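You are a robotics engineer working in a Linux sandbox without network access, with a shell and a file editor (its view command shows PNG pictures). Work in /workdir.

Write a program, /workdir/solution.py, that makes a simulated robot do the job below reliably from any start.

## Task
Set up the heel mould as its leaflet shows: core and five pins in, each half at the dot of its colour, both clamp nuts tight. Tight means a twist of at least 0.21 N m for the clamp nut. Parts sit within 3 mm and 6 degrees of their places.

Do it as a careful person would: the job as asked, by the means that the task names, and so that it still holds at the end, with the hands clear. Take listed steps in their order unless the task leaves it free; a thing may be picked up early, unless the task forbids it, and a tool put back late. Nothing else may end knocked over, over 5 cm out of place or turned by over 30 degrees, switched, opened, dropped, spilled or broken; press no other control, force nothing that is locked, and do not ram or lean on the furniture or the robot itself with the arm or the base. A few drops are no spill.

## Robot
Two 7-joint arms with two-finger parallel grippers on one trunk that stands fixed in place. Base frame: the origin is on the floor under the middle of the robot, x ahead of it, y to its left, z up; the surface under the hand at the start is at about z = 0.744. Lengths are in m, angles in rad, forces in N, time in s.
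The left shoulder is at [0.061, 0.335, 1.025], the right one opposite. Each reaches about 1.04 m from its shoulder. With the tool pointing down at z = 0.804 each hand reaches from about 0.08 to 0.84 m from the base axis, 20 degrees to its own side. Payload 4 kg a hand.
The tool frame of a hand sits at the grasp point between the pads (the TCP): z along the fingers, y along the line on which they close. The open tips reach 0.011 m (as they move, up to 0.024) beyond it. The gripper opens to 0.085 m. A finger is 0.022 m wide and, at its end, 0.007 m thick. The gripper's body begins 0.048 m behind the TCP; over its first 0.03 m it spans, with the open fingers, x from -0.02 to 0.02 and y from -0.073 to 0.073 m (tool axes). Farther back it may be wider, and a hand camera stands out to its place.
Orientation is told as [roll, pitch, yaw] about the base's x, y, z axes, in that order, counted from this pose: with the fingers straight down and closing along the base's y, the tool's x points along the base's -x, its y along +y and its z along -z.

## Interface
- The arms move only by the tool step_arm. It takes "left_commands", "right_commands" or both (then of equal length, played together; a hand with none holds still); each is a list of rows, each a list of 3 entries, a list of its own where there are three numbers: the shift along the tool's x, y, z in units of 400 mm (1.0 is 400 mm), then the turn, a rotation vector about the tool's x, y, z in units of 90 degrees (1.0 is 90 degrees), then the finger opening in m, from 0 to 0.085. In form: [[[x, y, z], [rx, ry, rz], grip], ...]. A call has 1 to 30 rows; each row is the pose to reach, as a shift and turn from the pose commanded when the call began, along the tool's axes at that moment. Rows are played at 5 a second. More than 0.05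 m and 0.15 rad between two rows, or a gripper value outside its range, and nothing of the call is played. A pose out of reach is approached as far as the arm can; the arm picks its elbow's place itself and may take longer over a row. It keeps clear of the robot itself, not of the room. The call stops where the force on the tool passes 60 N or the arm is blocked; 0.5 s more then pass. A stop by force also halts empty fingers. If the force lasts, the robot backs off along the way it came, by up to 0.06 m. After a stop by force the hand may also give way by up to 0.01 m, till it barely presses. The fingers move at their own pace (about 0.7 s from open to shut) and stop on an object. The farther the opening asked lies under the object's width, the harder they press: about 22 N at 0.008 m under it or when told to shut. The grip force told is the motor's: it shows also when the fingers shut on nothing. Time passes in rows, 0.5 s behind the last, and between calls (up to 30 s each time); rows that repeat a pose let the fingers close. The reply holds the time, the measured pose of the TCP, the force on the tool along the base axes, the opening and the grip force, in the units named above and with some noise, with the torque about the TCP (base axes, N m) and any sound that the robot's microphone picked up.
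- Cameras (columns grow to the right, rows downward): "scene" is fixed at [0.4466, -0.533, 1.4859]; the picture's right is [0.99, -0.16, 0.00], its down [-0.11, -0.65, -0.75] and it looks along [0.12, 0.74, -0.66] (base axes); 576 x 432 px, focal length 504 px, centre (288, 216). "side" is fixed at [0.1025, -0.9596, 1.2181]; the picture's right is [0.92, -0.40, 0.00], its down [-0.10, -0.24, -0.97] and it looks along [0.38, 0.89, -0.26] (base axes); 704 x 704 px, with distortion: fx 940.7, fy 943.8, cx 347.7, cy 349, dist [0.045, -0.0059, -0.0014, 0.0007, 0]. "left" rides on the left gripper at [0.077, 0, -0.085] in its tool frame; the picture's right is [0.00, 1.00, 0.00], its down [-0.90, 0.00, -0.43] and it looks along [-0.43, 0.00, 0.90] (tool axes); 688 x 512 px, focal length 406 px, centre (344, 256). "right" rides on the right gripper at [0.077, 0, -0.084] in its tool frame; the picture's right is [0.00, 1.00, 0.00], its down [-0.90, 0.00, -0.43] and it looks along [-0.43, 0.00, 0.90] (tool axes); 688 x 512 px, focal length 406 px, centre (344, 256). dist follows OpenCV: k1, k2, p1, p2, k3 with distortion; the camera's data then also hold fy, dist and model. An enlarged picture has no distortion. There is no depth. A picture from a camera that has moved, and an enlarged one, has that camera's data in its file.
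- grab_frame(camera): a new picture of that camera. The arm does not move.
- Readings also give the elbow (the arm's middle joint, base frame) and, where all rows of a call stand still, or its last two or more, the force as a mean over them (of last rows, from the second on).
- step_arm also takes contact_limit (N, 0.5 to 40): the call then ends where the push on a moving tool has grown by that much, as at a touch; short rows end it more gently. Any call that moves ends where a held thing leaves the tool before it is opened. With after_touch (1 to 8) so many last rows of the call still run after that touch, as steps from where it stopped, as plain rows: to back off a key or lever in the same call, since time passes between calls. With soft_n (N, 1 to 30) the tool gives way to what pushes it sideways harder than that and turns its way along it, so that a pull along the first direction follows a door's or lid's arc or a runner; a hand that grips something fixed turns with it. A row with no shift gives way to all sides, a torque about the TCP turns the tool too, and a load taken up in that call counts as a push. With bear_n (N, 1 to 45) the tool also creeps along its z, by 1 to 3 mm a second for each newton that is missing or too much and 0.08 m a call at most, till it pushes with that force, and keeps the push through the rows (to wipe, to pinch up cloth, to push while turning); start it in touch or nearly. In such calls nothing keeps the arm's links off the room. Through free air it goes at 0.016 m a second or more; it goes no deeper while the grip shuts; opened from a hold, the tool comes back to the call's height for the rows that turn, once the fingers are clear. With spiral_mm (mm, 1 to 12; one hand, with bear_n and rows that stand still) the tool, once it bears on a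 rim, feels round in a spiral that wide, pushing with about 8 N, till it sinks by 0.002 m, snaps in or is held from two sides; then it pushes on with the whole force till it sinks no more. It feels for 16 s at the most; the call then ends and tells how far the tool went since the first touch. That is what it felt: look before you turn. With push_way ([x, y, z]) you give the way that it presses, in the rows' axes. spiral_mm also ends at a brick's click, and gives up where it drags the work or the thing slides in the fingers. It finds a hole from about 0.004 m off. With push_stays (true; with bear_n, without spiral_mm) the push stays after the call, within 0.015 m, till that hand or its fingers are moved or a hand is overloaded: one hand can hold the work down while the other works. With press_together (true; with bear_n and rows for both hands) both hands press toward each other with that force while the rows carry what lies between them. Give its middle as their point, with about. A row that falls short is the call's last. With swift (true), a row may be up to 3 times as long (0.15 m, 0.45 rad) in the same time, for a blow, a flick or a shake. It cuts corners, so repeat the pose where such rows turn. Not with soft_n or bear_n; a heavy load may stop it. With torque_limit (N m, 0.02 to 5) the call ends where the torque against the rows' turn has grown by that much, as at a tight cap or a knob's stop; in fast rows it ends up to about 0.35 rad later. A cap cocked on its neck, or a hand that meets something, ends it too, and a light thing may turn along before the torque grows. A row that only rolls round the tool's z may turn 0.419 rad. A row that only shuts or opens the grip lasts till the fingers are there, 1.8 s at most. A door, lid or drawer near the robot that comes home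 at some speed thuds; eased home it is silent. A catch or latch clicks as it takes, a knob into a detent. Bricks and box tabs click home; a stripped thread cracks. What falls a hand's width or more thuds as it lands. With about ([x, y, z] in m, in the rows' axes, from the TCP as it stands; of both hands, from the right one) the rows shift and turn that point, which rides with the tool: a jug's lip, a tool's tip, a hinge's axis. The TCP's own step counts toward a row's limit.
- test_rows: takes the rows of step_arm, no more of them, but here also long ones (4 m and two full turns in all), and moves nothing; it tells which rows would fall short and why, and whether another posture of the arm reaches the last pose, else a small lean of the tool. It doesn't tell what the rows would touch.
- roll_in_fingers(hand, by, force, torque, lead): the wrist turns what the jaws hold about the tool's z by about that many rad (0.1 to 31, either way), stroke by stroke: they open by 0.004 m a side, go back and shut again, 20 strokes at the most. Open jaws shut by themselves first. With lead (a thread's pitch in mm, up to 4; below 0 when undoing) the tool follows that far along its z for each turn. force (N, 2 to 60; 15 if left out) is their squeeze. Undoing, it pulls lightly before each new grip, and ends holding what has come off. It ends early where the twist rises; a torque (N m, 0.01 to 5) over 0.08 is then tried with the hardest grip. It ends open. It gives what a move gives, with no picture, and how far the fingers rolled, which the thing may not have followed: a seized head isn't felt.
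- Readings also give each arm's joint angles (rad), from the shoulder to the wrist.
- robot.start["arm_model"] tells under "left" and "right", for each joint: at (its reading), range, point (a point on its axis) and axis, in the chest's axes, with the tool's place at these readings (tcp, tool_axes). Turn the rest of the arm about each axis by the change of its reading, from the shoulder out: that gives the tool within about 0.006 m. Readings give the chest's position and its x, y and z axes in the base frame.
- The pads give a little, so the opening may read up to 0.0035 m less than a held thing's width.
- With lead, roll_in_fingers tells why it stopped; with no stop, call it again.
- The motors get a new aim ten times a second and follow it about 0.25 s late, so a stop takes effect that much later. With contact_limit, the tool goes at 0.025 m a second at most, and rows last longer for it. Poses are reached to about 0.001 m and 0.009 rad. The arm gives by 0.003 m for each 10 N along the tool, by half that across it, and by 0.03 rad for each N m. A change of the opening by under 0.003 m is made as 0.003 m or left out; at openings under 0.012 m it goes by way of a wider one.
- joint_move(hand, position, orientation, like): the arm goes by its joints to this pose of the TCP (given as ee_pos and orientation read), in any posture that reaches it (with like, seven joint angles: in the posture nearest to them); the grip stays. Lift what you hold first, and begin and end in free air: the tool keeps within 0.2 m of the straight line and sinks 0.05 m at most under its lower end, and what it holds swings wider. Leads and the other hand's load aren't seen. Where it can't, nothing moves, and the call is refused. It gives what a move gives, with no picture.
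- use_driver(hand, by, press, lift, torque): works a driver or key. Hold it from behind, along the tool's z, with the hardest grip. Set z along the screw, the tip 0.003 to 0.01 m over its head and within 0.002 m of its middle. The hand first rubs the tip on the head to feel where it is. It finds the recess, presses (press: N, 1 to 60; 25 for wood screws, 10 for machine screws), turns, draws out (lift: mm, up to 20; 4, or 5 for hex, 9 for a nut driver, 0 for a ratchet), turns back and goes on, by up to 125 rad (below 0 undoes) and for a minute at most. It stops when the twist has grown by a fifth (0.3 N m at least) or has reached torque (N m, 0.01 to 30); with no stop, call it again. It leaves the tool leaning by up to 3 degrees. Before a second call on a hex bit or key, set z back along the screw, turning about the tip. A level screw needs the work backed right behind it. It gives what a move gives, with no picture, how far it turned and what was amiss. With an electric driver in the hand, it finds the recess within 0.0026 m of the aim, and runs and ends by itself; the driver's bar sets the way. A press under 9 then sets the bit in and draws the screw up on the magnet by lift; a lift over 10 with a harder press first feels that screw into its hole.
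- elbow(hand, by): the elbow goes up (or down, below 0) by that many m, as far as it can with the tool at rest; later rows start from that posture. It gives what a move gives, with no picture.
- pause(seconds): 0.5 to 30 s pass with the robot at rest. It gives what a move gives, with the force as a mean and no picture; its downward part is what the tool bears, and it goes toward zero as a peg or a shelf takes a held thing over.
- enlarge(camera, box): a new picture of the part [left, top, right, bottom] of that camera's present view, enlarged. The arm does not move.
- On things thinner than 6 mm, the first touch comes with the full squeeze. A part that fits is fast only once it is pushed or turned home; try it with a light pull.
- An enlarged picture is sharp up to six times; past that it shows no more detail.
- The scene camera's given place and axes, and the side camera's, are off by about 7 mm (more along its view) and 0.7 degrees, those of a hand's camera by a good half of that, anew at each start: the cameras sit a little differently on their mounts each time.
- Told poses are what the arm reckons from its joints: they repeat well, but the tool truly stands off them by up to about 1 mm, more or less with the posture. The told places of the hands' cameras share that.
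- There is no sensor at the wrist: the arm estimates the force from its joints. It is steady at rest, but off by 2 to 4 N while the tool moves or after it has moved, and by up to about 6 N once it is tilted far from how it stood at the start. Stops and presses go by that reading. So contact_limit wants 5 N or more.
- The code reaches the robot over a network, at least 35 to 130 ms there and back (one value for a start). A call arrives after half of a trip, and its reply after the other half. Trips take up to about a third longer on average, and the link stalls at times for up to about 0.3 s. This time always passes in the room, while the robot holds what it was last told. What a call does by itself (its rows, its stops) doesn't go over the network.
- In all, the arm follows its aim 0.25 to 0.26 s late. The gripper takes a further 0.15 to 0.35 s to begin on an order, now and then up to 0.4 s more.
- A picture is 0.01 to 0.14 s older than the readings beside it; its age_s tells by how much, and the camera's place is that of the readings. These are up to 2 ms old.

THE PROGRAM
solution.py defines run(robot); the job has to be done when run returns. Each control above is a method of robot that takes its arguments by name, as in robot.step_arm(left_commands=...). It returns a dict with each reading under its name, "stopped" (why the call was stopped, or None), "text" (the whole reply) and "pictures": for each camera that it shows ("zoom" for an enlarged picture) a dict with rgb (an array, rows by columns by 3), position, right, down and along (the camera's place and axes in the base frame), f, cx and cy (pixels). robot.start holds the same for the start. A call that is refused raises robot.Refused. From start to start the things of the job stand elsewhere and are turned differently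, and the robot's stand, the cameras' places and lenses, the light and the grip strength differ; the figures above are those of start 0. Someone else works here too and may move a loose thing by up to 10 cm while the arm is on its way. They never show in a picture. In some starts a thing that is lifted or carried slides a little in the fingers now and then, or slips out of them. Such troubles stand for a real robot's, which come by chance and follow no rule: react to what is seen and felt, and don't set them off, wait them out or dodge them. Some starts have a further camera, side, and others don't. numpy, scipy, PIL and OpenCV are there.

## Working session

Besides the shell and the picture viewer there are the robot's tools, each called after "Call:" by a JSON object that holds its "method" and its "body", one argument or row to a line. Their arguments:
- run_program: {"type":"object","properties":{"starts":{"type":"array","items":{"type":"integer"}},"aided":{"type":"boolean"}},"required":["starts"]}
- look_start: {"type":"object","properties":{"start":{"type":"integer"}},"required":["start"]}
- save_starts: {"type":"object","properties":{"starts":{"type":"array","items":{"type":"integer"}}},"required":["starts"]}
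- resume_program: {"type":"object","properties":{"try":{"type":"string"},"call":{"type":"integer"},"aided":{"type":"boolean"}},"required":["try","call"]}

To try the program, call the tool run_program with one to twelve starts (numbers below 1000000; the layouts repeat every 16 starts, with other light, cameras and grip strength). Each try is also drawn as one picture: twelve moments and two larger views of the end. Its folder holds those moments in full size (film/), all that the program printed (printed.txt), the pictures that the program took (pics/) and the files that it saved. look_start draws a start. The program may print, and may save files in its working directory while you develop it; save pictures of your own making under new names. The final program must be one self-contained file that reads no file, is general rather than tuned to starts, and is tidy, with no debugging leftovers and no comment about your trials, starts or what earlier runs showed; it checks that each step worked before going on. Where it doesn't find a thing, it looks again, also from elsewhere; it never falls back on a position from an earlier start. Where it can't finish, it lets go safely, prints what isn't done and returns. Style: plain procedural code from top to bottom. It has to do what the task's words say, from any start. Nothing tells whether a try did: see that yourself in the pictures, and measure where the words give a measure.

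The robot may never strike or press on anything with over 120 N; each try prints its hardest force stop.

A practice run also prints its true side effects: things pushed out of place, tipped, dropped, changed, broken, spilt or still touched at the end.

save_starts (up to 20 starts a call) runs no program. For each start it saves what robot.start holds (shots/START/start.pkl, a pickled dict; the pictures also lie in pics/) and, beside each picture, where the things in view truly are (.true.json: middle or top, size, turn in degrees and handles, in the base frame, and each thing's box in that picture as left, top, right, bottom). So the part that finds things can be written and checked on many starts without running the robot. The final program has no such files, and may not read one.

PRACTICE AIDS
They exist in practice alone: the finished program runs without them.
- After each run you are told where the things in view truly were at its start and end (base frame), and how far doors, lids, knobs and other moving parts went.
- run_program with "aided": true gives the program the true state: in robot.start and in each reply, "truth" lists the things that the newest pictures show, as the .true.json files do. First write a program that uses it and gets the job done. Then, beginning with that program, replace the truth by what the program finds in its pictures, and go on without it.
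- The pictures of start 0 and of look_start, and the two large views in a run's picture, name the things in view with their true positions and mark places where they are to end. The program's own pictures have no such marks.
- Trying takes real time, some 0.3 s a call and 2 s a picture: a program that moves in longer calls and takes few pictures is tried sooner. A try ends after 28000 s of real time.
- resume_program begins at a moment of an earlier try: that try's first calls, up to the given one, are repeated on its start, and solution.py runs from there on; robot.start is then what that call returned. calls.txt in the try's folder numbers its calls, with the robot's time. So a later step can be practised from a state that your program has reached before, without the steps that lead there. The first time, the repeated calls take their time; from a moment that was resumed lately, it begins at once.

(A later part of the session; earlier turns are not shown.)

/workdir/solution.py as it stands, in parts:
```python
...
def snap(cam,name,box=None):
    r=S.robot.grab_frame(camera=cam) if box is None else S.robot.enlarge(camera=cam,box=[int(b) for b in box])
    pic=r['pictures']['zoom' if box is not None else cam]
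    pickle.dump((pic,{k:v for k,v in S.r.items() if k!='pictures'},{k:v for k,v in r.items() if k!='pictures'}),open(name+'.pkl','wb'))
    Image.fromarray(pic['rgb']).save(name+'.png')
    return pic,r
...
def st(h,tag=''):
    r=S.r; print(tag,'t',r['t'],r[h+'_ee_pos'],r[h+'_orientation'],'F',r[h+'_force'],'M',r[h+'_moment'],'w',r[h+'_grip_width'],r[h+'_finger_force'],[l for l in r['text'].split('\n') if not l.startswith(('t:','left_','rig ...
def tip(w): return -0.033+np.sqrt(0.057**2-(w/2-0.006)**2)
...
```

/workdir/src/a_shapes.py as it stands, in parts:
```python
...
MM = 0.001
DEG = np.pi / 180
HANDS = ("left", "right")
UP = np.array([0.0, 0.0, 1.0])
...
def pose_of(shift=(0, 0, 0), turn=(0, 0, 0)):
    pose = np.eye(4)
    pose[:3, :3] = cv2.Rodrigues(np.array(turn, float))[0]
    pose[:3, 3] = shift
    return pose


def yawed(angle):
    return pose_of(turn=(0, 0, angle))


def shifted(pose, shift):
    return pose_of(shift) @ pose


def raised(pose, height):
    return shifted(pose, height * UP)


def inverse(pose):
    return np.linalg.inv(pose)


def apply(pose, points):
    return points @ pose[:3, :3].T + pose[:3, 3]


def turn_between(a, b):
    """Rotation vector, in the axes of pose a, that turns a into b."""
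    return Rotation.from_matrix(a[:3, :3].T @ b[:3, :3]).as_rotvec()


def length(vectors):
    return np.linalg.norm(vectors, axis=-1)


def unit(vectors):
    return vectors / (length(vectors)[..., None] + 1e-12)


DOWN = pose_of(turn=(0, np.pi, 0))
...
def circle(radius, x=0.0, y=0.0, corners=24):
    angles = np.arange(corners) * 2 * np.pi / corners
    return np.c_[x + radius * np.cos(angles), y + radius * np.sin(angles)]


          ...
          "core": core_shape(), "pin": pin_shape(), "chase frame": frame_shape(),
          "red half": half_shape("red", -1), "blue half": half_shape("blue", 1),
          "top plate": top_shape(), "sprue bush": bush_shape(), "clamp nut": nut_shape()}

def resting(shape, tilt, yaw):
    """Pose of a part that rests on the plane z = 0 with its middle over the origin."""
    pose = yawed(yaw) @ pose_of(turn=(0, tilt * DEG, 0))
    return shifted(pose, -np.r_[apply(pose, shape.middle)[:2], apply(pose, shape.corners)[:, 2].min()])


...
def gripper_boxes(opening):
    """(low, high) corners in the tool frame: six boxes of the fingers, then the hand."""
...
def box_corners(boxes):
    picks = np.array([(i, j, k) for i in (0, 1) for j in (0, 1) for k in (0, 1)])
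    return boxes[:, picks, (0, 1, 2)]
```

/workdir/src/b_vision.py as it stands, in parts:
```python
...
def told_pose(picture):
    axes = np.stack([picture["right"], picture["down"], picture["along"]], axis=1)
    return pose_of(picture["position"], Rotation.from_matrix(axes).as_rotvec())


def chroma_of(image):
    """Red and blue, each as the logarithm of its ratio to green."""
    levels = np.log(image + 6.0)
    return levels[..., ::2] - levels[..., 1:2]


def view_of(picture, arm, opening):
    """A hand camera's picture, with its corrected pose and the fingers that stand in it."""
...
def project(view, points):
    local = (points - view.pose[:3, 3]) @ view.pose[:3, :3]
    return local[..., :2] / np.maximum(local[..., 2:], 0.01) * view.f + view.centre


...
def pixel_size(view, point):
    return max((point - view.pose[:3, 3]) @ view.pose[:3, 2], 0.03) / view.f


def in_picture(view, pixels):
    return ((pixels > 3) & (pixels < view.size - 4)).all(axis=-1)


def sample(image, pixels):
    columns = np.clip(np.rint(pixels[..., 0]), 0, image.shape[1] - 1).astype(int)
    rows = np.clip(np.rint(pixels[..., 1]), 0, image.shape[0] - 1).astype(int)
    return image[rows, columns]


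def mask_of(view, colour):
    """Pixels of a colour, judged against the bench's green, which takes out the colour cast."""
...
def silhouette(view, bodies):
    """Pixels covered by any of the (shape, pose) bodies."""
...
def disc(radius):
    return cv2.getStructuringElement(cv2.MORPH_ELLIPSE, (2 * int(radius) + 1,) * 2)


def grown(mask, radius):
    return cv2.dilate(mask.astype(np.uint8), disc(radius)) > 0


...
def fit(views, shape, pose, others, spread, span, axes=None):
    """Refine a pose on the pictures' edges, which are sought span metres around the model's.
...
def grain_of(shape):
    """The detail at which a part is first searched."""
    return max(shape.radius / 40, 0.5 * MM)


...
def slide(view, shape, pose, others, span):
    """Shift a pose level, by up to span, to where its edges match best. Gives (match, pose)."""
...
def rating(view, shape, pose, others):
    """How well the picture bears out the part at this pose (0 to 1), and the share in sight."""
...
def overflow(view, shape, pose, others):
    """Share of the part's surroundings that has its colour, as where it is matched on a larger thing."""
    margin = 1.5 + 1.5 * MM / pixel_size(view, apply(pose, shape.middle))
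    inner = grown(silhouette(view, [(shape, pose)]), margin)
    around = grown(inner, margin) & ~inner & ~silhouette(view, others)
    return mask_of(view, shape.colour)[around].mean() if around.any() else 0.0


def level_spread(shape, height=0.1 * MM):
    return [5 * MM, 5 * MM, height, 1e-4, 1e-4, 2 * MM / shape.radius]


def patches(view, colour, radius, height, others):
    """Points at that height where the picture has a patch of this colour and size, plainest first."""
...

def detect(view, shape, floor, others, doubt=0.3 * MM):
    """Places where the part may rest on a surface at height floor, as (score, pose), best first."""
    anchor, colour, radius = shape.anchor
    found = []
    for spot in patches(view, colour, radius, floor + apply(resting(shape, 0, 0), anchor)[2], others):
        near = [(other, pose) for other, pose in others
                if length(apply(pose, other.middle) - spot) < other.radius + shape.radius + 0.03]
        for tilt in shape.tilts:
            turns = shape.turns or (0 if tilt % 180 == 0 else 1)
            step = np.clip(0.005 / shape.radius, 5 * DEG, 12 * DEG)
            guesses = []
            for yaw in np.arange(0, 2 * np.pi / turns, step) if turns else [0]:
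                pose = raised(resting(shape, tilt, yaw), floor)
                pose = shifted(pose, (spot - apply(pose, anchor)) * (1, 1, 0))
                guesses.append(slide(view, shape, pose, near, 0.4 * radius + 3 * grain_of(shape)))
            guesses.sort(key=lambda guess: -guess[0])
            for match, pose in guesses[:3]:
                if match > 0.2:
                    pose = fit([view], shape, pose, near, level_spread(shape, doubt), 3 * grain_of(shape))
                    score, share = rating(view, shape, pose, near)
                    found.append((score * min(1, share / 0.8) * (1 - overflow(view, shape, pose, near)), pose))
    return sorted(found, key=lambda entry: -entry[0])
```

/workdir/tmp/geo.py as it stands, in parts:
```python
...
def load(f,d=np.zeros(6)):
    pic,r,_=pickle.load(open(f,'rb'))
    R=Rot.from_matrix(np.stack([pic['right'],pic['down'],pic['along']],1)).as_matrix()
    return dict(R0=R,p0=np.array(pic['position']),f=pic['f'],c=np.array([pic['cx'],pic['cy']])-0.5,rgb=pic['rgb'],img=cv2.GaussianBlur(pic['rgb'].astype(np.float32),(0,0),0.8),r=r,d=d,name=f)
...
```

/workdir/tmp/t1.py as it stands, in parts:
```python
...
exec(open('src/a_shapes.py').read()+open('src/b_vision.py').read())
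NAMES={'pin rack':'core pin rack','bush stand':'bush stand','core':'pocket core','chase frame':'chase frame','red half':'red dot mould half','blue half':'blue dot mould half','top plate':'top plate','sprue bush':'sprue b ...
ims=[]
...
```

```bash
cd /workdir && cat > src/c_motion.py <<'EOF'


# ---------------------------------------------------------------- moving the arms

UPPER_ARM, FOREARM, WRIST_TO_TCP = 0.4208, 0.3143, 0.3095
LONGEST_SPAN = 0.727
FULL_OPENING = 0.085
CRUISE = 0.095
TOUCH = 10.0


class Trouble(Exception):
    """A step didn't work out; the text says how."""


def tool_in(readings, hand):
    turn = Rotation.from_euler("xyz", readings[hand + "_orientation"]).as_rotvec()
    return pose_of(readings[hand + "_ee_pos"], turn) @ DOWN


def arm_of(start, hand):
    picture, tool = start["pictures"][hand], tool_in(start, hand)
    joints = np.array(start["arm_model"][hand]["point"]) @ start["chest axes"] + start["chest position"]
    chroma = chroma_of(picture["rgb"][:300].astype(np.float32)).reshape(-1, 2)
    return Record(hand=hand, side=np.sign(joints[0, 1]), shoulder=np.r_[joints[0, :2], joints[1, 2]],
                  tool=tool, aim=tool, elbow=np.array(start[hand + "_elbow"]),
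                  opening=FULL_OPENING, width=start[hand + "_grip_width"], load=None, hold=None,
                  mount=inverse(tool) @ told_pose(picture), correction=np.eye(4),
                  bench_chroma=np.median(chroma, axis=0))


def between(a, b, share):
    pose = a @ pose_of(turn=share * turn_between(a, b))
    return shifted(pose, share * (b[:3, 3] - a[:3, 3]))


def close_to(a, b, distance, angle):
    return length(a[:3, 3] - b[:3, 3]) < distance and length(turn_between(a, b)) < angle


def take_readings(arm, reply, target=None):
    """Note a reply. Rows count from the commanded pose, so that is tracked too, as the arm's aim."""
    arm.tool = tool_in(reply, arm.hand)
    arm.elbow = np.array(reply[arm.hand + "_elbow"])
    arm.width = reply[arm.hand + "_grip_width"]
    reached = target is not None and not reply["stopped"] and close_to(arm.tool, target, 2.5 * MM, 0.02)
    arm.aim = between(target, arm.tool, 0.3) if reached else arm.tool
    return reply


def follow(job, arm, poses, pace=0.045, **options):
    """Go through the poses in straight lines, pace metres a row. Gives why it stopped, or None."""
    while poses:
        steps = []
        for a, b in zip([arm.aim] + poses, poses):
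            count = 1 + int(max(length(b[:3, 3] - a[:3, 3]) / pace, length(turn_between(a, b)) / 0.145))
            steps += [between(a, b, (i + 1) / count) for i in range(count)]
        steps, poses = steps[:30], steps[30:]
        rows = [[((inverse(arm.aim) @ step)[:3, 3] / 0.4).tolist(),
                 (turn_between(arm.aim, step) / (90 * DEG)).tolist(), float(arm.opening)] for step in steps]
        reply = take_readings(arm, job.robot.step_arm(**{arm.hand + "_commands": rows}, **options), steps[-1])
        if reply["stopped"]:
            return reply["stopped"]
    return None


def set_fingers(job, arm, opening):
    if opening != arm.opening:
        arm.opening = opening
        follow(job, arm, [arm.aim] * 2)


def posture(arm, tool, elbow=None):
    """The arm's figures for a tool pose, with the elbow at its highest unless it is given."""
    wrist = tool[:3, 3] - WRIST_TO_TCP * tool[:3, 2]
    span, way = length(wrist - arm.shoulder), unit(wrist - arm.shoulder)
    if elbow is None:
        along = (UPPER_ARM ** 2 - FOREARM ** 2 + span ** 2) / (2 * span)
        elbow = arm.shoulder + along * way + np.sqrt(max(UPPER_ARM ** 2 - along ** 2, 0)) * unit(UP - way * way[2])
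    x, y, z = unit(wrist - elbow) @ tool[:3, :3]
    return Record(span=span, way=way, elbow=elbow, bend=np.arccos(z), roll=np.arctan2(y, x))


def strain(arm, tool):
    """0 where the arm is at ease, 1 or so near a limit, infinite beyond one."""
    state = posture(arm, tool)
    slack = np.array([(LONGEST_SPAN - state.span) / 0.03, (state.span - 0.27) / 0.05,
                      (1.97 - state.bend) / 0.2, (state.bend - 0.3) / 0.2,
                      (162 * DEG - abs(state.roll)) / (25 * DEG)])
    return (np.maximum(1 - slack, 0) ** 2).sum() if slack.min() >= 0 else np.inf


def within_reach(arm, tool):
    state = posture(arm, tool)
    return shifted(tool, -max(state.span - LONGEST_SPAN, 0) * 1.1 * state.way * (1, 1, 0))


def gaps(points, tool, boxes):
    """The least distance of the points from each box of the tool, below 0 if one is inside."""
    local = (points - tool[:3, 3]) @ tool[:3, :3]
    result = np.full(len(boxes), 0.02)
    local = local[((local > boxes[:, 0].min(0) - 0.02) & (local < boxes[:, 1].max(0) + 0.02)).all(axis=1)]
    for i, (low, high) in enumerate(boxes):
        level = local[(local[:, 2] > low[2] - 0.02) & (local[:, 2] < high[2] + 0.02)]
        if len(level):
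            result[i] = min(0.02, np.maximum(low - level, level - high).max(axis=1).min())
    return result


def lowest(tool, boxes):
    return apply(tool, box_corners(boxes))[..., 2].min()


def swept_boxes(arm):
    """The boxes of the gripper and of what it carries."""
    boxes = gripper_boxes(arm.width)
    if arm.load is None:
        return boxes
    corners = apply(inverse(arm.hold), arm.load.shape.corners)
    return np.vstack([boxes, [[corners.min(0), corners.max(0)]]])


def bodies(job, *left_out):
    """(shape, pose) of every thing whose place is known."""
    return [(thing.shape, thing.pose) for thing in job.things
            if thing.pose is not None and not any(thing is other for other in left_out)]


def obstacles(job, *left_out):
    return np.vstack([job.clutter] + [apply(pose, shape.skin[shape.normals @ pose[2, :3] > -0.5])
                                      for shape, pose in bodies(job, *left_out)])


def swing(arm, corners):
    """Poses through the corners, rolled so that the last joint doesn't run into its stop."""
    felt = posture(arm, arm.tool, arm.elbow).roll
    first = felt + (posture(arm, corners[0]).roll - felt + np.pi) % (2 * np.pi) - np.pi
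    last = posture(arm, corners[-1]).roll
    axis = np.cross(corners[0][:3, 2], corners[-1][:3, 2])
    lean = unit(axis) * np.arctan2(length(axis), corners[0][:3, 2] @ corners[-1][:3, 2])
    places = np.array([corner[:3, 3] for corner in corners])
    count = 2 + int(max(length(np.diff(places, axis=0)).max() * (len(places) - 1) / 0.042,
                        (abs(last - first) + length(lean)) / 0.125))
    path = []
    for share in np.arange(1, count) / count:
        pose = pose_of(turn=share * lean) @ corners[0]
        pose[:3, 3] = [np.interp(share, np.linspace(0, 1, len(places)), values) for values in places.T]
        pose = within_reach(arm, pose)
        path.append(pose @ yawed(posture(arm, pose).roll - first - share * (last - first)))
    return path


def route(job, arm, target):
    """A way up, across and down that keeps the hand and its load clear of everything known."""
    boxes, points = swept_boxes(arm), obstacles(job, arm.load)
    points = points[points[:, 2] > job.floor + CRUISE - 0.03]

    def aloft(pose):
        return within_reach(arm, raised(pose, max(job.floor + CRUISE - lowest(pose, boxes), 0)))

    start, end = aloft(arm.aim), aloft(target)
    options = []
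    for back in (0.0, 0.05, 0.1, 0.16, 0.24):
        detour = [shifted(between(start, end, share), (-back, 0, 0)) for share in (1 / 3, 2 / 3)]
        path = [aloft(pose) for pose in swing(arm, [start, *detour, end])]
        options.append((min(gaps(points, pose, boxes).min() for pose in path) - 0.01 * back, path))
        if options[-1][0] > 0.012:
            break
    return [start, *max(options, key=lambda option: option[0])[1], end, target]


def travel(job, arm, target):
    """Move through free air to a pose; a dropped load or a blocked way is trouble."""
    for _ in range(3):
        if close_to(arm.tool, target, 3 * MM, 0.02):
            return
        sag = posture(arm, arm.tool).elbow[2] - arm.elbow[2]
        if sag > 0.05:
            take_readings(arm, job.robot.elbow(hand=arm.hand, by=float(sag)))
        stopped = follow(job, arm, route(job, arm, target))
        check_load(arm)
        if stopped and "force" in stopped:
            raise Trouble(f"the {arm.hand} hand met something on its way")
    if not close_to(arm.tool, target, 6 * MM, 0.04):
        raise Trouble(f"the {arm.hand} hand didn't get where it was sent")


def check_load(arm):
    if arm.load is not None and arm.width < 0.6 * arm.gripped:
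        name, arm.load.pose, arm.load = arm.load.name, None, None
        raise Trouble(f"the {name} slipped out of the fingers")


def gazing(arm, point, distance, bearing, slant, row=0.0):
    """Tool pose whose camera sees a point from that bearing, slant radians off the vertical.

    row: the angle by which the point lies from the middle of the picture towards the fingers.
    """
    camera = pose_of(point) @ yawed(bearing) @ pose_of(turn=(0, slant, 0)) @ pose_of(distance * UP)
    camera = camera @ DOWN @ yawed(-90 * DEG) @ pose_of(turn=(row, 0, 0))
    return camera @ inverse(arm.mount)


def stand_by(job, arm):
    """Wait on the arm's own side, with the camera on the mould."""
    travel(job, arm, gazing(arm, job.base.pose[:3, 3], 0.48, arm.side * 112 * DEG, 53 * DEG, 8 * DEG))
    set_fingers(job, arm, FULL_OPENING)


def make_way(job, arm):
    """Send the other arm aside."""
    for other in job.arms:
        if other is not arm:
            stand_by(job, other)
EOF
cat > tmp/t2.py <<'EOF'
import pickle
exec(open('src/a_shapes.py').read()+open('src/b_vision.py').read()+open('src/c_motion.py').read())
np.set_printoptions(precision=3,suppress=True,linewidth=200)
d=pickle.load(open('shots/0/start.pkl','rb'))
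for h in HANDS:
    a=arm_of(d,h); print(a.shoulder,posture(a,a.tool,a.elbow),posture(a,a.tool))
    for b in ([.64,.1,.767],[.55,-.16,.767],[.55,.13,.767],[.66,-.16,.767]):
        t=gazing(a,np.array(b),.48,a.side*112*DEG,53*DEG,8*DEG); p=posture(a,t); print(t[:3,3],t[:3,2],t[:3,0],p.span,p.bend,p.roll/DEG,strain(a,t))
EOF
python3 tmp/t2.py
```

```text
[0.06  0.33  1.025] namespace(span=np.float64(0.5545559494992368), way=array([0.793, 0.127, 0.596]), elbow=array([0.208, 0.301, 1.418]), bend=np.float64(1.370621839592644), roll=np.float64(2.812348142366362)) namespace(span=np.float64(0.5545559494992368), way=array([0.793, 0.127, 0.596]), elbow=array([0.196, 0.352, 1.422]), bend=np.float64(1.356362758035913), roll=np.float64(2.9823123303293126))
[0.534 0.362 1.002] [ 0.125 -0.31  -0.943] [-0.354  0.874 -0.334] 0.5273576245667544 1.1722371022473563 87.41809010386284 0.0
[0.444 0.102 1.002] [ 0.125 -0.31  -0.943] [-0.354  0.874 -0.334] 0.45690219368517393 0.8888312741346889 122.78440691183097 0.0
[0.444 0.392 1.002] [ 0.125 -0.31  -0.943] [-0.354  0.874 -0.334] 0.4652322871912713 1.1508316876053724 78.15657825671774 0.0
[0.554 0.102 1.002] [ 0.125 -0.31  -0.943] [-0.354  0.874 -0.334] 0.5448233480263615 1.0146922781287668 120.08609646985224 0.0
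[ 0.06  -0.33   1.025] namespace(span=np.float64(0.6038424553846805), way=array([0.644, 0.382, 0.663]), elbow=array([ 0.203, -0.296,  1.419]), bend=np.float64(1.5911239267537418), roll=np.float64(2.4662563847510524)) namespace(span=np.float64(0.6038424553846805), way=array([0.644, 0.382, 0.663]), elbow=array([ 0.178, -0.26 ,  1.423]), bend=np.float64(1.579839369279443), roll=np.float64(2.606299009310383))
[ 0.534 -0.163  1.002] [ 0.125  0.309 -0.943] [-0.353 -0.874 -0.334] 0.5164764680177061 1.012068194973964 -112.13711328472868 0.0
[ 0.444 -0.423  1.002] [ 0.125  0.309 -0.943] [-0.353 -0.874 -0.334] 0.4764812912834195 1.1845397955462051 -74.73627963447578 0.0
[ 0.444 -0.133  1.002] [ 0.125  0.309 -0.943] [-0.353 -0.874 -0.334] 0.4491166932267949 0.9064850873834017 -117.78927426853132 0.0
[ 0.554 -0.423  1.002] [ 0.125  0.309 -0.943] [-0.353 -0.874 -0.334] 0.5613031549739443 1.2577936481369956 -82.89011857106064 0.0
```

```bash
cd /workdir && python3 - <<'EOF'
s=open('src/c_motion.py').read()
i=s.index('def stand_by')
s=s[:i]+'''def stand_by(job, arm, clear_of=None):
    """Wait on the arm's own side with the camera on the mould, or farther out, clear of a point."""
    post = gazing(arm, job.base.pose[:3, 3], 0.48, arm.side * 112 * DEG, 53 * DEG, 8 * DEG)
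    if clear_of is not None:
        post[1, 3] = arm.side * np.clip(arm.side * clear_of[1] + 0.21, arm.side * post[1, 3], 0.46)
    travel(job, arm, post)
    set_fingers(job, arm, FULL_OPENING)


def make_way(job, arm, point=None):
    """Send the other arm aside, so that this one can work at the point or at the mould."""
    for other in job.arms:
        if other is not arm:
            stand_by(job, other, point)
'''
s=s.replace('''mount=inverse(tool) @ told_pose(picture), correction=np.eye(4),''','''mount=inverse(tool) @ told_pose(picture), correction=np.eye(4), f=picture["f"],
                  size=np.array(picture["rgb"].shape[1::-1]),''').replace("load=None, hold=None,","load=None, hold=None, gripped=0.0,")
open('src/c_motion.py','w').write(s)
s=open('src/b_vision.py').read()
i=s.index('def detect')
s=s[:i]+'''def match(view, shape, spot, floor, others, doubt=0.3 * MM):
    """The best (score, pose) of a part that rests at height floor with its anchor near the spot."""
    anchor, _, radius = shape.anchor
    others = [(other, pose) for other, pose in others
              if length(apply(pose, other.middle) - spot) < other.radius + shape.radius + 0.03]
    found = [(0.0, None)]
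    for tilt in shape.tilts:
        turns = shape.turns or (0 if tilt % 180 == 0 else 1)
        step = np.clip(0.005 / shape.radius, 5 * DEG, 12 * DEG)
        guesses = []
        for yaw in np.arange(0, 2 * np.pi / turns, step) if turns else [0]:
            pose = raised(resting(shape, tilt, yaw), floor)
            pose = shifted(pose, (spot - apply(pose, anchor)) * (1, 1, 0))
            guesses.append(slide(view, shape, pose, others, 0.4 * radius + 3 * grain_of(shape)))
        for likeness, pose in ranked(guesses)[:3]:
            if likeness > 0.15:
                pose = fit([view], shape, pose, others, level_spread(shape, doubt), 3 * grain_of(shape))
                score, share = rating(view, shape, pose, others)
                found.append((score * min(1, share / 0.8) * (1 - overflow(view, shape, pose, others)), pose))
    return ranked(found)[0]


def ranked(entries):
    return sorted(entries, key=lambda entry: -entry[0])


def detect(view, shape, floor, others, doubt=0.3 * MM):
    """Places where the part may rest on a surface at height floor, as (score, pose), best first."""
    anchor, colour, radius = shape.anchor
    spots = patches(view, colour, radius, floor + apply(resting(shape, 0, 0), anchor)[2], others)
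    return ranked(match(view, shape, spot, floor, others, doubt) for spot in spots)
'''
open('src/b_vision.py','w').write(s)
EOF
cat > src/d_sight.py <<'EOF'


# ---------------------------------------------------------------- finding things

BENCH_HEIGHT = 0.744
SURE, LIKELY = 0.8, 0.55


def look(job, arm, point=None, radius=0.0):
    """A view from the arm's camera, enlarged to show that radius around a point if one is given."""
    if point is not None:
        camera = Record(pose=arm.tool @ arm.mount @ arm.correction, f=arm.f, centre=arm.size / 2)
        share = max(2 * radius / pixel_size(camera, point) / arm.size[1], 1 / 6)
        if share < 0.9:
            size = np.rint(share * arm.size)
            corner = np.clip(np.rint(project(camera, point) - size / 2), 0, arm.size - size)
            reply = job.robot.enlarge(camera=arm.hand, box=[int(v) for v in (*corner, *(corner + size))])
            return view_of(reply["pictures"]["zoom"], arm, arm.width)
    return view_of(job.robot.grab_frame(camera=arm.hand)["pictures"][arm.hand], arm, arm.width)


def middle_of(thing):
    return apply(thing.pose, thing.shape.middle)


def stations(arm, floor):
    """Poses from which the camera looks straight down on the arm's half of the bench."""
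    return [within_reach(arm, gazing(arm, (0.58, arm.side * y, floor), 0.42, way * arm.side * 90 * DEG, 0))
            for y, way in ((0.1, -1), (0.29, -1), (0.33, 1))]


def find_base(job):
    """Look for the base plate from where the hands are, then from over the bench."""
    moves = [(arm, arm.tool) for arm in job.arms]
    moves += [(arm, pose) for arm in job.arms[::-1] for pose in stations(arm, job.floor)]
    for arm, pose in moves:
        travel(job, arm, pose)
        for score, found in detect(look(job, arm), job.base.shape, job.floor, [], 0.01)[:1]:
            if score > LIKELY:
                job.base.pose = found
                return
    raise Trouble("the base plate is nowhere to be seen")


def calibrate(job, arm):
    """Look at the base plate from all round, to learn how the camera truly sits on the hand."""
    shape, centre = job.base.shape, job.base.pose[:3, 3]
    home = np.arctan2(*(arm.shoulder - centre)[1::-1])
    marks = MM * np.array([(x, y, 0) for x in (-95, 95) for y in (-65, 65)] + [(x, y, 54) for x, y in STUDS])
    sightings = []
    for bearing, aside, back in ((-50, 0, 28), (-135, -18, 5), (135, 0, -8), (50, 18, 5)):
        lean = yawed(home) @ pose_of(turn=(aside * DEG, back * DEG, 0))
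        travel(job, arm, within_reach(arm, pose_of(centre) @ lean
                                      @ gazing(arm, (0, 0, 0), 0.29, bearing * DEG, 15 * DEG, -10 * DEG)))
        view = look(job, arm)
        pose = slide(view, shape, job.base.pose, [], 0.025)[1]
        for span in (6 * MM, 2 * MM):
            pose = fit([view], shape, pose, [], [0.01] * 3 + [0.02] * 3, span)
        if rating(view, shape, pose, [])[0] > LIKELY:
            sightings.append((view, project(view, apply(pose, marks))))
    if len(sightings) < 3:
        raise Trouble(f"the {arm.hand} camera can't make out the base plate")

    def unpacked(values):
        return pose_of(values[:3], values[3:6]), job.base.pose @ pose_of(values[6:9], values[9] * UP)

    def misfit(values):
        correction, base = unpacked(values)
        for view, _ in sightings:
            view.pose = view.told @ correction
        return np.concatenate([(project(view, apply(base, marks)) - pixels).ravel() for view, pixels in sightings]
                              + [30 * values[:6]])

    arm.correction, base = unpacked(least_squares(misfit, np.zeros(10), loss="soft_l1", x_scale=0.01).x)
    return base


def notice(job, arm, things):
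    """Look for the things from where the arm is, enlarging whatever may be one of them."""
    view = look(job, arm)
    for thing in things:
        if thing.score > SURE:
            continue
        others = bodies(job, thing)
        for score, pose in detect(view, thing.shape, job.floor, others)[:3]:
            if thing.score < SURE and score > max(0.25, thing.score - 0.25):
                spot = apply(pose, thing.shape.anchor[0])
                score, pose = match(look(job, arm, spot, 2 * thing.shape.radius), thing.shape, spot, job.floor, others)
                if score > max(thing.score, LIKELY):
                    thing.score, thing.pose = score, pose
    return view


def clutter_in(job, views):
    """Points over whatever else stands on the bench.

    Small things are taken as 5 cm high, large ones as rising steeply away from the robot, like the leaflet.
    """
    cell = 5 * MM
    grid = np.stack(np.meshgrid(np.arange(0.2, 1.1, cell), np.arange(-0.7, 0.7, cell), job.floor, indexing="ij"),
                    axis=-1)[:, :, 0]
    bare, known = np.zeros((2, *grid.shape[:2]), bool)
    for view in views:
        pixels = project(view, grid)
        seen = in_picture(view, pixels) & ~sample(grown(silhouette(view, [(view.fingers, view.tool)]), 8), pixels)
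        bare |= seen & sample(cv2.medianBlur(mask_of(view, "bench").astype(np.uint8), 7) > 0, pixels)
        known |= seen & sample(grown(silhouette(view, bodies(job)), 2), pixels)
    covered = ~bare & ~known & (np.cumsum(bare, axis=0) > 4)
    covered = cv2.morphologyEx(covered.astype(np.uint8), cv2.MORPH_OPEN, disc(3))
    _, labels, figures, _ = cv2.connectedComponentsWithStats(covered)
    large = (covered > 0) & (figures[labels, cv2.CC_STAT_AREA] * cell ** 2 > 0.02)
    ramp = np.minimum(1.9 * cell * np.cumsum(np.cumsum(large, axis=0) > 0, axis=0), 0.3)
    heights = np.maximum(ramp, 0.05 * ((covered > 0) & ~large))
    points = (grid + heights[..., None] * UP)[:, ::2]
    return points[(heights[:, ::2] > 0) & (heights[:, ::2] < 0.3)], grid[~grown(~bare & ~known, 6)]


def survey(job, things):
    """Go over the whole bench with both cameras."""
    views = []
    for arm in job.arms[::-1]:
        make_way(job, arm, (0, 0, 0))
        set_fingers(job, arm, FULL_OPENING)
        for pose in stations(arm, job.floor):
            travel(job, arm, pose)
            views.append(notice(job, arm, things))
    return views
EOF
cat > src/f_job.py <<'EOF'


def thing_of(name):
    return Record(name=name, shape=SHAPES[name], pose=None, score=0.0)

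def run(robot):
    base = thing_of("base plate")
    loose = [thing_of(n) for n in ("chase frame","red half","blue half","top plate","pin rack","bush stand","clamp nut","clamp nut","sprue bush","core")]
    job = Record(robot=robot, arms=[arm_of(robot.start, hand) for hand in HANDS], base=base, things=[base]+loose, floor=BENCH_HEIGHT, clutter=np.zeros((0,3)))
    DBG.job=job
    find_base(job)
    poses=[]
    for arm in job.arms:
        make_way(job, arm, base.pose[:3,3]-(0,0.12*arm.side,0))
        poses.append(calibrate(job, arm)); log('cal',arm.hand,P(poses[-1]),P(arm.correction))
    base.pose=between(*poses,0.5); job.floor=base.pose[2,3]-PLATE_HEIGHT
    job.clutter,job.room=clutter_in(job,survey(job,loose))
    for t in loose: log(t.name,round(t.score,2),P(t.pose),ERR(t))
    MAP(job)
EOF
cat > src/z_debug.py <<'EOF'


# ======== practice-only wrapper
import pickle, time, traceback, sys
DBG=Record(log=[],calls=[],truth={},t=0,job=None,n=0,offline=False,views={})
TN={'core':'pocket core','pin':'core pin','red half':'red dot mould half','blue half':'blue dot mould half'}
def log(*a):
    s=f"[{DBG.n} {DBG.t:.0f}s] "+' '.join(str(x) for x in a); DBG.log.append(s)
    if DBG.offline: print(s)
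def P(p):
    if p is None: return 'None'
    return '('+' '.join(f'{v:.1f}' for v in p[:3,3]*1e3)+' | '+' '.join(f'{v:.1f}' for v in Rotation.from_matrix(p[:3,:3]).as_euler('xyz',degrees=True))+')'
def ERR(t,pose=None):
    pose=t.pose if pose is None else pose
    T=DBG.truth.get(TN.get(t.name,t.name))
    if not T or pose is None: return ''
    m=apply(pose,t.shape.middle); b=min(T,key=lambda x:length(m-x['centre']))
    return f"err {np.round((m-b['centre'])*1e3,1)} tilt {b['tilt']} yaw {b['yaw']}"
def MAP(job,name='map.png'):
    im=np.zeros((900,1400,3),np.uint8)
    def put(pts,col=None):
        for x,y,z in pts[np.argsort(pts[:,2])]:
            cv2.circle(im,(int(700-y*1000),int(1100-x*1000)),2,col or (int(min(255,60+(z-job.floor)*700)),)*2+(255,),-1)
    put(job.room,(0,70,0)); put(obstacles(job)); cv2.imwrite(name,im)
class Spy:
    def __init__(s,robot): s.r=robot; s.start=robot.start; s.Refused=robot.Refused; s.note('start',{},robot.start)
    def note(s,name,kw,r):
        DBG.t=r.get('t',DBG.t); DBG.last=r
        tr=r.get('truth')
        if tr and r.get('pictures'):
            tr=tr['things'] if isinstance(tr,dict) else tr
            for n in {t['name'] for t in tr}:
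                new=[t for t in tr if t['name']==n]
                DBG.truth[n]=new+[t for t in DBG.truth.get(n,[]) if n in('core pin','clamp nut') and all(length(np.subtract(t['centre'],u['centre']))>0.015 for u in new)]
        if not DBG.offline: DBG.calls.append((name,kw,{**r,'pictures':{c:{k:v for k,v in p.items() if k!='rgb'} for c,p in (r.get('pictures') or {}).items()}}))
        extra=[l for l in r['text'].split('\n') if not l.startswith(('t:','left_','right_','chest','left joints','right joints'))]
        if extra and name not in('start','grab_frame','enlarge'): log('  <',name,' / '.join(extra)[:400],'|',r['stopped'] and r['stopped'][:60])
    def __getattr__(s,name):
        def f(**kw):
            DBG.n+=1
            try: r=getattr(s.r,name)(**kw)
            except s.Refused as e:
                log('REFUSED',name,e); DBG.calls.append((name,kw,str(e))); raise
            s.note(name,kw,r); return r
        return f
def wrap(name,after=None,before=None):
    g=globals()
    if name not in g: return
    f=g[name]
    def w(*a,**k):
        if before: before(*a,**k)
        r=f(*a,**k)
        if after: after(r,*a,**k)
        return r
    g[name]=w
def _v(r,job,*a,**k):
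    r.n=DBG.n; DBG.job=job
    if DBG.offline:
        DBG.views[DBG.n]=r
        for k in list(DBG.views)[:-6]: del DBG.views[k]
wrap('look',_v)
exec(HOOKS)
_run=run
def run(robot):
    t0=time.process_time()
    try: _run(Spy(robot))
    except Exception: log(traceback.format_exc()); print(traceback.format_exc()[-600:])
    log('cpu',round(time.process_time()-t0))
    if not DBG.offline:
        open('log.txt','w').write('\n'.join(DBG.log)+'\n'); pickle.dump(DBG.calls,open('calls.pkl','wb'))
EOF
cat > src/hooks.py <<'EOF'
def _m(r,view,shape,spot,*a,**k):
    if view.f>420: log('  match',[n for n,s in SHAPES.items() if s is shape][0],np.round(spot[:2],3),round(r[0],2))
wrap('match',_m)
EOF
cat > build.py <<'EOF'
import sys,glob
s=''.join(open(f).read() for f in sorted(glob.glob('/workdir/src/[a-g]_*.py')))
if 'final' not in sys.argv:
    s+='\nHOOKS='+repr(open('/workdir/src/hooks.py').read())+open('/workdir/src/z_debug.py').read()
open('/workdir/solution.py','w').write(s); compile(s,'solution.py','exec'); print(len(s.split('\n')),'lines')
EOF
python3 build.py
```

```text
1013 lines
```

Call:
{"method": "run_program", "body": {
  "starts": [2],
  "aided": true
}}

```text
start 2: the program ran to its end; ended at 124 s after 57 calls; force stops 0; side effects: none; picture: runs/007_start2/film.png
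truly, at the start (base frame, m): pocket core middle [0.471, 0.045, 0.745], turned 63.0 degrees; core pin middle [0.759, -0.068, 0.752], turned -87.0 degrees; core pin middle [0.761, -0.1, 0.752], turned -87.0 degrees; core pin middle [0.762, -0.132, 0.752], turned -87.0 degrees; core pin middle [0.764, -0.164, 0.752], turned -87.0 degrees; core pin middle [0.766, -0.196, 0.752], turned -87.0 degrees; chase frame middle [0.646, -0.361, 0.739], turned 81.0 degrees; red dot mould half middle [0.581, 0.036, 0.745], turned 174.0 degrees; blue dot mould half middle [0.781, 0.058, 0.745], turned -168.0 degrees; top plate middle [0.632, 0.241, 0.739], turned -118.0 degrees; sprue bush middle [0.546, -0.15, 0.743], turned 25.0 degrees; clamp nut middle [0.453, -0.262, 0.741], turned 9.0 degrees; clamp nut middle [0.513, -0.408, 0.741], turned -111.0 degrees; red block heel middle [0.534, -0.55, 0.755], turned -84.0 degrees; red block heel middle [0.619, -0.559, 0.755], turned -116.0 degrees; bush stand middle [0.78, -0.263, 0.742], turned -96.0 degrees
truly, at the end (base frame, m): pocket core middle [0.471, 0.045, 0.745], turned 63.0 degrees; core pin middle [0.759, -0.068, 0.752], turned -87.0 degrees; core pin middle [0.761, -0.1, 0.752], turned -87.0 degrees; core pin middle [0.762, -0.132, 0.752], turned -87.0 degrees; core pin middle [0.764, -0.164, 0.752], turned -87.0 degrees; core pin middle [0.766, -0.196, 0.752], turned -87.0 degrees; chase frame middle [0.646, -0.361, 0.739], turned 81.0 degrees; red dot mould half middle [0.581, 0.036, 0.745], turned 174.0 degrees; blue dot mould half middle [0.781, 0.058, 0.745], turned -168.0 degrees; top plate middle [0.632, 0.241, 0.739], turned -118.0 degrees; sprue bush middle [0.546, -0.15, 0.743], turned 25.0 degrees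; clamp nut middle [0.453, -0.262, 0.741], turned 9.0 degrees; clamp nut middle [0.513, -0.408, 0.741], turned -111.0 degrees; red block heel middle [0.534, -0.55, 0.755], turned -84.0 degrees; red block heel middle [0.619, -0.559, 0.755], turned -116.0 degrees; gold trim plate middle [0.691, -0.496, 0.736], turned -81.0 degrees
Traceback (most recent call last):
  File "solution.py", line 1008, in run
    try: _run(Spy(robot))
         ~~~~^^^^^^^^^^^^
  File "solution.py", line 939, in run
    job.clutter,job.room=clutter_in(job,survey(job,loose))
                                        ~~~~~~^^^^^^^^^^^
  File "solution.py", line 920, in survey
    travel(job, arm, pose)
    ~~~~~~^^^^^^^^^^^^^^^^
  File "solution.py", line 763, in travel
    raise Trouble(f"the {arm.hand} hand didn't get where it was sent")
<run_path>.Trouble: the left hand didn't get where it was sent
```

```bash
cd /workdir && wc -l src/* && cut -c1-420 runs/007_start2/log.txt | head -60; cat > tmp/calls.py <<'EOF'
import pickle,sys,glob,numpy as np
d=glob.glob(f'/workdir/runs/{int(sys.argv[1]):03d}_*')[0]
C=pickle.load(open(d+'/calls.pkl','rb')); a=int(sys.argv[2]) if len(sys.argv)>2 else 0; b=int(sys.argv[3]) if len(sys.argv)>3 else len(C)
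for i,(n,kw,r) in enumerate(C):
    if not a<=i<=b or n in('start','grab_frame','enlarge'): continue
    if isinstance(r,str): print(i,n,r); continue
    h=kw.get('hand') or ('left' if 'left_commands' in kw else 'right')
    print(i,n[:4],h[0],len(kw.get(h+'_commands',[])),{k[:6]:v for k,v in kw.items() if 'commands' not in k and k!='hand'} or '',r['t'],r[h+'_ee_pos'],*((np.round(r[h+'_joint angles'],2),np.round(r[h+'_elbow'],2)) if '-j' in sys.argv else (r[h+'_orientation'],'F',r[h+'_force'],'M',r[h+'_moment'],'w',r[h+'_grip_width'],r[h+'_finger_force'])),'STOP' if r['stopped'] else '')
EOF
python3 tmp/calls.py 7 0 99 -j
```

```text
  274 src/a_shapes.py
  303 src/b_vision.py
  218 src/c_motion.py
  127 src/d_sight.py
   19 src/f_job.py
    3 src/hooks.py
   70 src/z_debug.py
 1014 total
[14 39s] cal left (636.4 -139.3 754.4 | -0.0 -0.0 -95.6) (-3.9 1.1 3.6 | 0.1 -0.2 0.3)
[25 73s] cal right (636.9 -138.7 754.1 | -0.0 -0.0 -95.8) (3.3 -5.0 3.4 | -0.3 0.3 0.1)
[30 85s]   match red half [0.583 0.048] 0.95
[31 85s]   match blue half [0.783 0.044] 0.95
[32 85s]   match top plate [0.266 0.089] 0.3
[33 85s]   match top plate [ 0.242 -0.148] 0.3
[34 85s]   match pin rack [ 0.762 -0.132] 0.96
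[35 85s]   match clamp nut [ 0.453 -0.262] 1.0
[36 85s]   match sprue bush [ 0.543 -0.15 ] 0.88
[37 85s]   match core [0.471 0.045] 0.75
[40 94s]   match chase frame [ 0.644 -0.373] 0.9
[41 94s]   match top plate [ 0.235 -0.226] 0.27
[42 94s]   match bush stand [ 0.78  -0.264] 0.87
[43 94s]   match clamp nut [ 0.513 -0.408] 1.0
[47 105s]   match top plate [ 0.232 -0.251] 0.29
[48 105s]   match core [ 0.624 -0.566] 0.51
[53 118s]   match top plate [0.625 0.229] 0.98
[54 118s]   match core [0.471 0.043] 0.86
[55 121s]   < step_arm the left forearm leant on something, up to 78 N / hardest press of base, trunk or arm so far: 75 N / stops so far: 1 / stopped in row 8 (left hand): the arm was blocked (forearm on something outside); the commanded pose is now the measured one | stopped in row 8 (left hand): the arm was blocked (forearm o
[56 123s]   < step_arm the left forearm leant on something, up to 66 N / hardest press of base, trunk or arm so far: 75 N / stops so far: 2 / stopped in row 4 (left hand): the arm was blocked (forearm on something outside); the commanded pose is now the measured one | stopped in row 4 (left hand): the arm was blocked (forearm o
[57 124s]   < step_arm the left forearm leant on something, up to 59 N / hardest press of base, trunk or arm so far: 75 N / stops so far: 3 / stopped in row 4 (left hand): the arm was blocked; the commanded pose is now the measured one | stopped in row 4 (left hand): the arm was blocked; the comma
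[57 124s] Traceback (most recent call last):
  File "solution.py", line 1008, in run
    try: _run(Spy(robot))
         ~~~~^^^^^^^^^^^^
  File "solution.py", line 939, in run
    job.clutter,job.room=clutter_in(job,survey(job,loose))
                                        ~~~~~~^^^^^^^^^^^
  File "solution.py", line 920, in survey
    travel(job, arm, pose)
    ~~~~~~^^^^^^^^^^^^^^^^
  File "solution.py", line 763, in travel
    raise Trouble(f"the {arm.hand} hand didn't get where it was sent")
<run_path>.Trouble: the left hand didn't get where it was sent

[57 124s] cpu 13
3 elbo r 0 {'by': 0.058249227514703295} 4.7 [0.4683, -0.2763, 1.0497] [-0.31  0.31 -0.59  1.54  0.18  1.35  2.84] [ 0.18 -0.37  1.43] 
4 step r 30  11.3 [0.5159, -0.413, 1.006] [-0.24  0.39  0.16  1.54 -0.34  1.24 -0.18] [ 0.21 -0.37  1.41] 
5 step r 11  14.2 [0.532, -0.4611, 0.9921] [-0.23  0.5   0.41  1.47 -0.54  1.33 -1.19] [ 0.26 -0.38  1.39] 
6 step l 30  20.8 [0.5043, -0.0465, 0.9699] [ 1.06  0.52  0.55  1.53 -0.38  0.85 -0.45] [0.17 0.15 1.39] 
7 step l 15  24.4 [0.5672, -0.0868, 0.9295] [ 1.15  0.72  0.8   1.52 -0.86  0.72 -1.62] [0.18 0.08 1.34] 
9 step l 18  28.9 [0.5719, -0.1613, 0.9409] [ 1.    1.15  0.67  0.34 -0.29  1.65 -0.85] [0.27 0.01 1.19] 
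11 step l 21  34.0 [0.5595, -0.0797, 0.9499] [ 0.74  1.1   0.33  0.35 -0.29  1.84  0.85] [0.34 0.08 1.21] 
13 step l 20  38.8 [0.639, -0.0748, 0.9415] [ 0.48  1.16  0.08  0.29 -0.41  1.69  2.46] [0.4  0.16 1.19] 
15 step l 30  45.6 [0.5567, 0.1239, 0.9796] [ 0.73  0.58  0.84  1.5  -0.78  1.25 -0.52] [0.24 0.18 1.37] 
16 step l 10  48.3 [0.5324, 0.1855, 0.992] [ 0.83  0.54  1.12  1.67 -0.86  1.27 -1.46] [0.21 0.17 1.38] 
17 step r 30  54.9 [0.5473, -0.2322, 0.9421] [-0.17  0.35 -0.36  1.94 -0.01  0.47  1.28] [ 0.2  -0.36  1.42] 
18 step r 15  58.5 [0.5511, -0.1728, 0.9291] [-0.01  0.39 -0.41  1.97  0.46  0.36  1.84] [ 0.22 -0.34  1.42] 
20 step r 18  63.0 [0.6398, -0.2072, 0.9417] [-0.11  0.77 -0.29  1.14 -0.14  1.23  1.04] [ 0.35 -0.37  1.33] 
22 step r 22  68.2 [0.6636, -0.1358, 0.9502] [ 0.35  1.03  0.19  0.5  -0.15  1.75 -0.73] [ 0.4  -0.21  1.24] 
24 step r 21  73.2 [0.6045, -0.0914, 0.9419] [ 0.9   0.82  0.68  1.14 -0.16  1.25 -2.31] [ 0.26 -0.09  1.31] 
26 step l 4  74.8 [0.53, 0.2097, 0.9888] [ 0.79  0.53  1.13  1.69 -0.86  1.28 -1.39] [0.22 0.18 1.38] 
27 step r 30  81.5 [0.587, -0.1199, 1.0143] [ 0.19  0.56 -0.12  1.23 -0.15  1.23  0.28] [ 0.28 -0.29  1.38] 
28 step r 13  84.7 [0.5804, -0.1327, 1.0434] [-0.12  0.59 -0.45  1.21 -0.19  1.29  1.36] [ 0.29 -0.36  1.38] 
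38 step r 8  93.6 [0.5786, -0.3231, 1.0431] [-0.47  0.61 -0.44  1.18 -0.2   1.45  1.7 ] [ 0.27 -0.44  1.37] 
44 step r 30  102.6 [0.5794, -0.3038, 1.0434] [ 0.31  0.54  0.25  1.17  0.09  1.46 -0.85] [ 0.27 -0.27  1.39] 
45 step r 11  105.4 [0.5802, -0.2973, 1.0433] [ 0.56  0.62  0.5   1.15  0.16  1.49 -1.73] [ 0.27 -0.2   1.37] 
49 step r 14  110.3 [0.5305, -0.4023, 0.9902] [-0.1   0.44  0.4   1.57 -0.54  1.25 -1.29] [ 0.24 -0.35  1.4 ] 
50 step l 30  116.9 [0.5787, 0.135, 1.0414] [ 0.33  0.55  0.37  1.26 -0.64  1.4   1.56] [0.27 0.26 1.38] 
51 step l 2  117.9 [0.5803, 0.132, 1.0433] [ 0.32  0.55  0.35  1.24 -0.63  1.41  1.66] [0.27 0.27 1.38] 
55 step l 8  121.3 [0.5753, 0.2599, 1.0458] [ 0.08  0.56  0.36  1.23 -0.62  1.55  1.92] [0.28 0.32 1.38] STOP
56 step l 5  122.6 [0.5745, 0.258, 1.0468] [ 0.07  0.55  0.34  1.23 -0.62  1.54  1.95] [0.28 0.32 1.38] STOP
57 step l 5  123.8 [0.5724, 0.2554, 1.0488] [ 0.06  0.55  0.33  1.23 -0.62  1.56  1.96] [0.28 0.32 1.38] STOP
```

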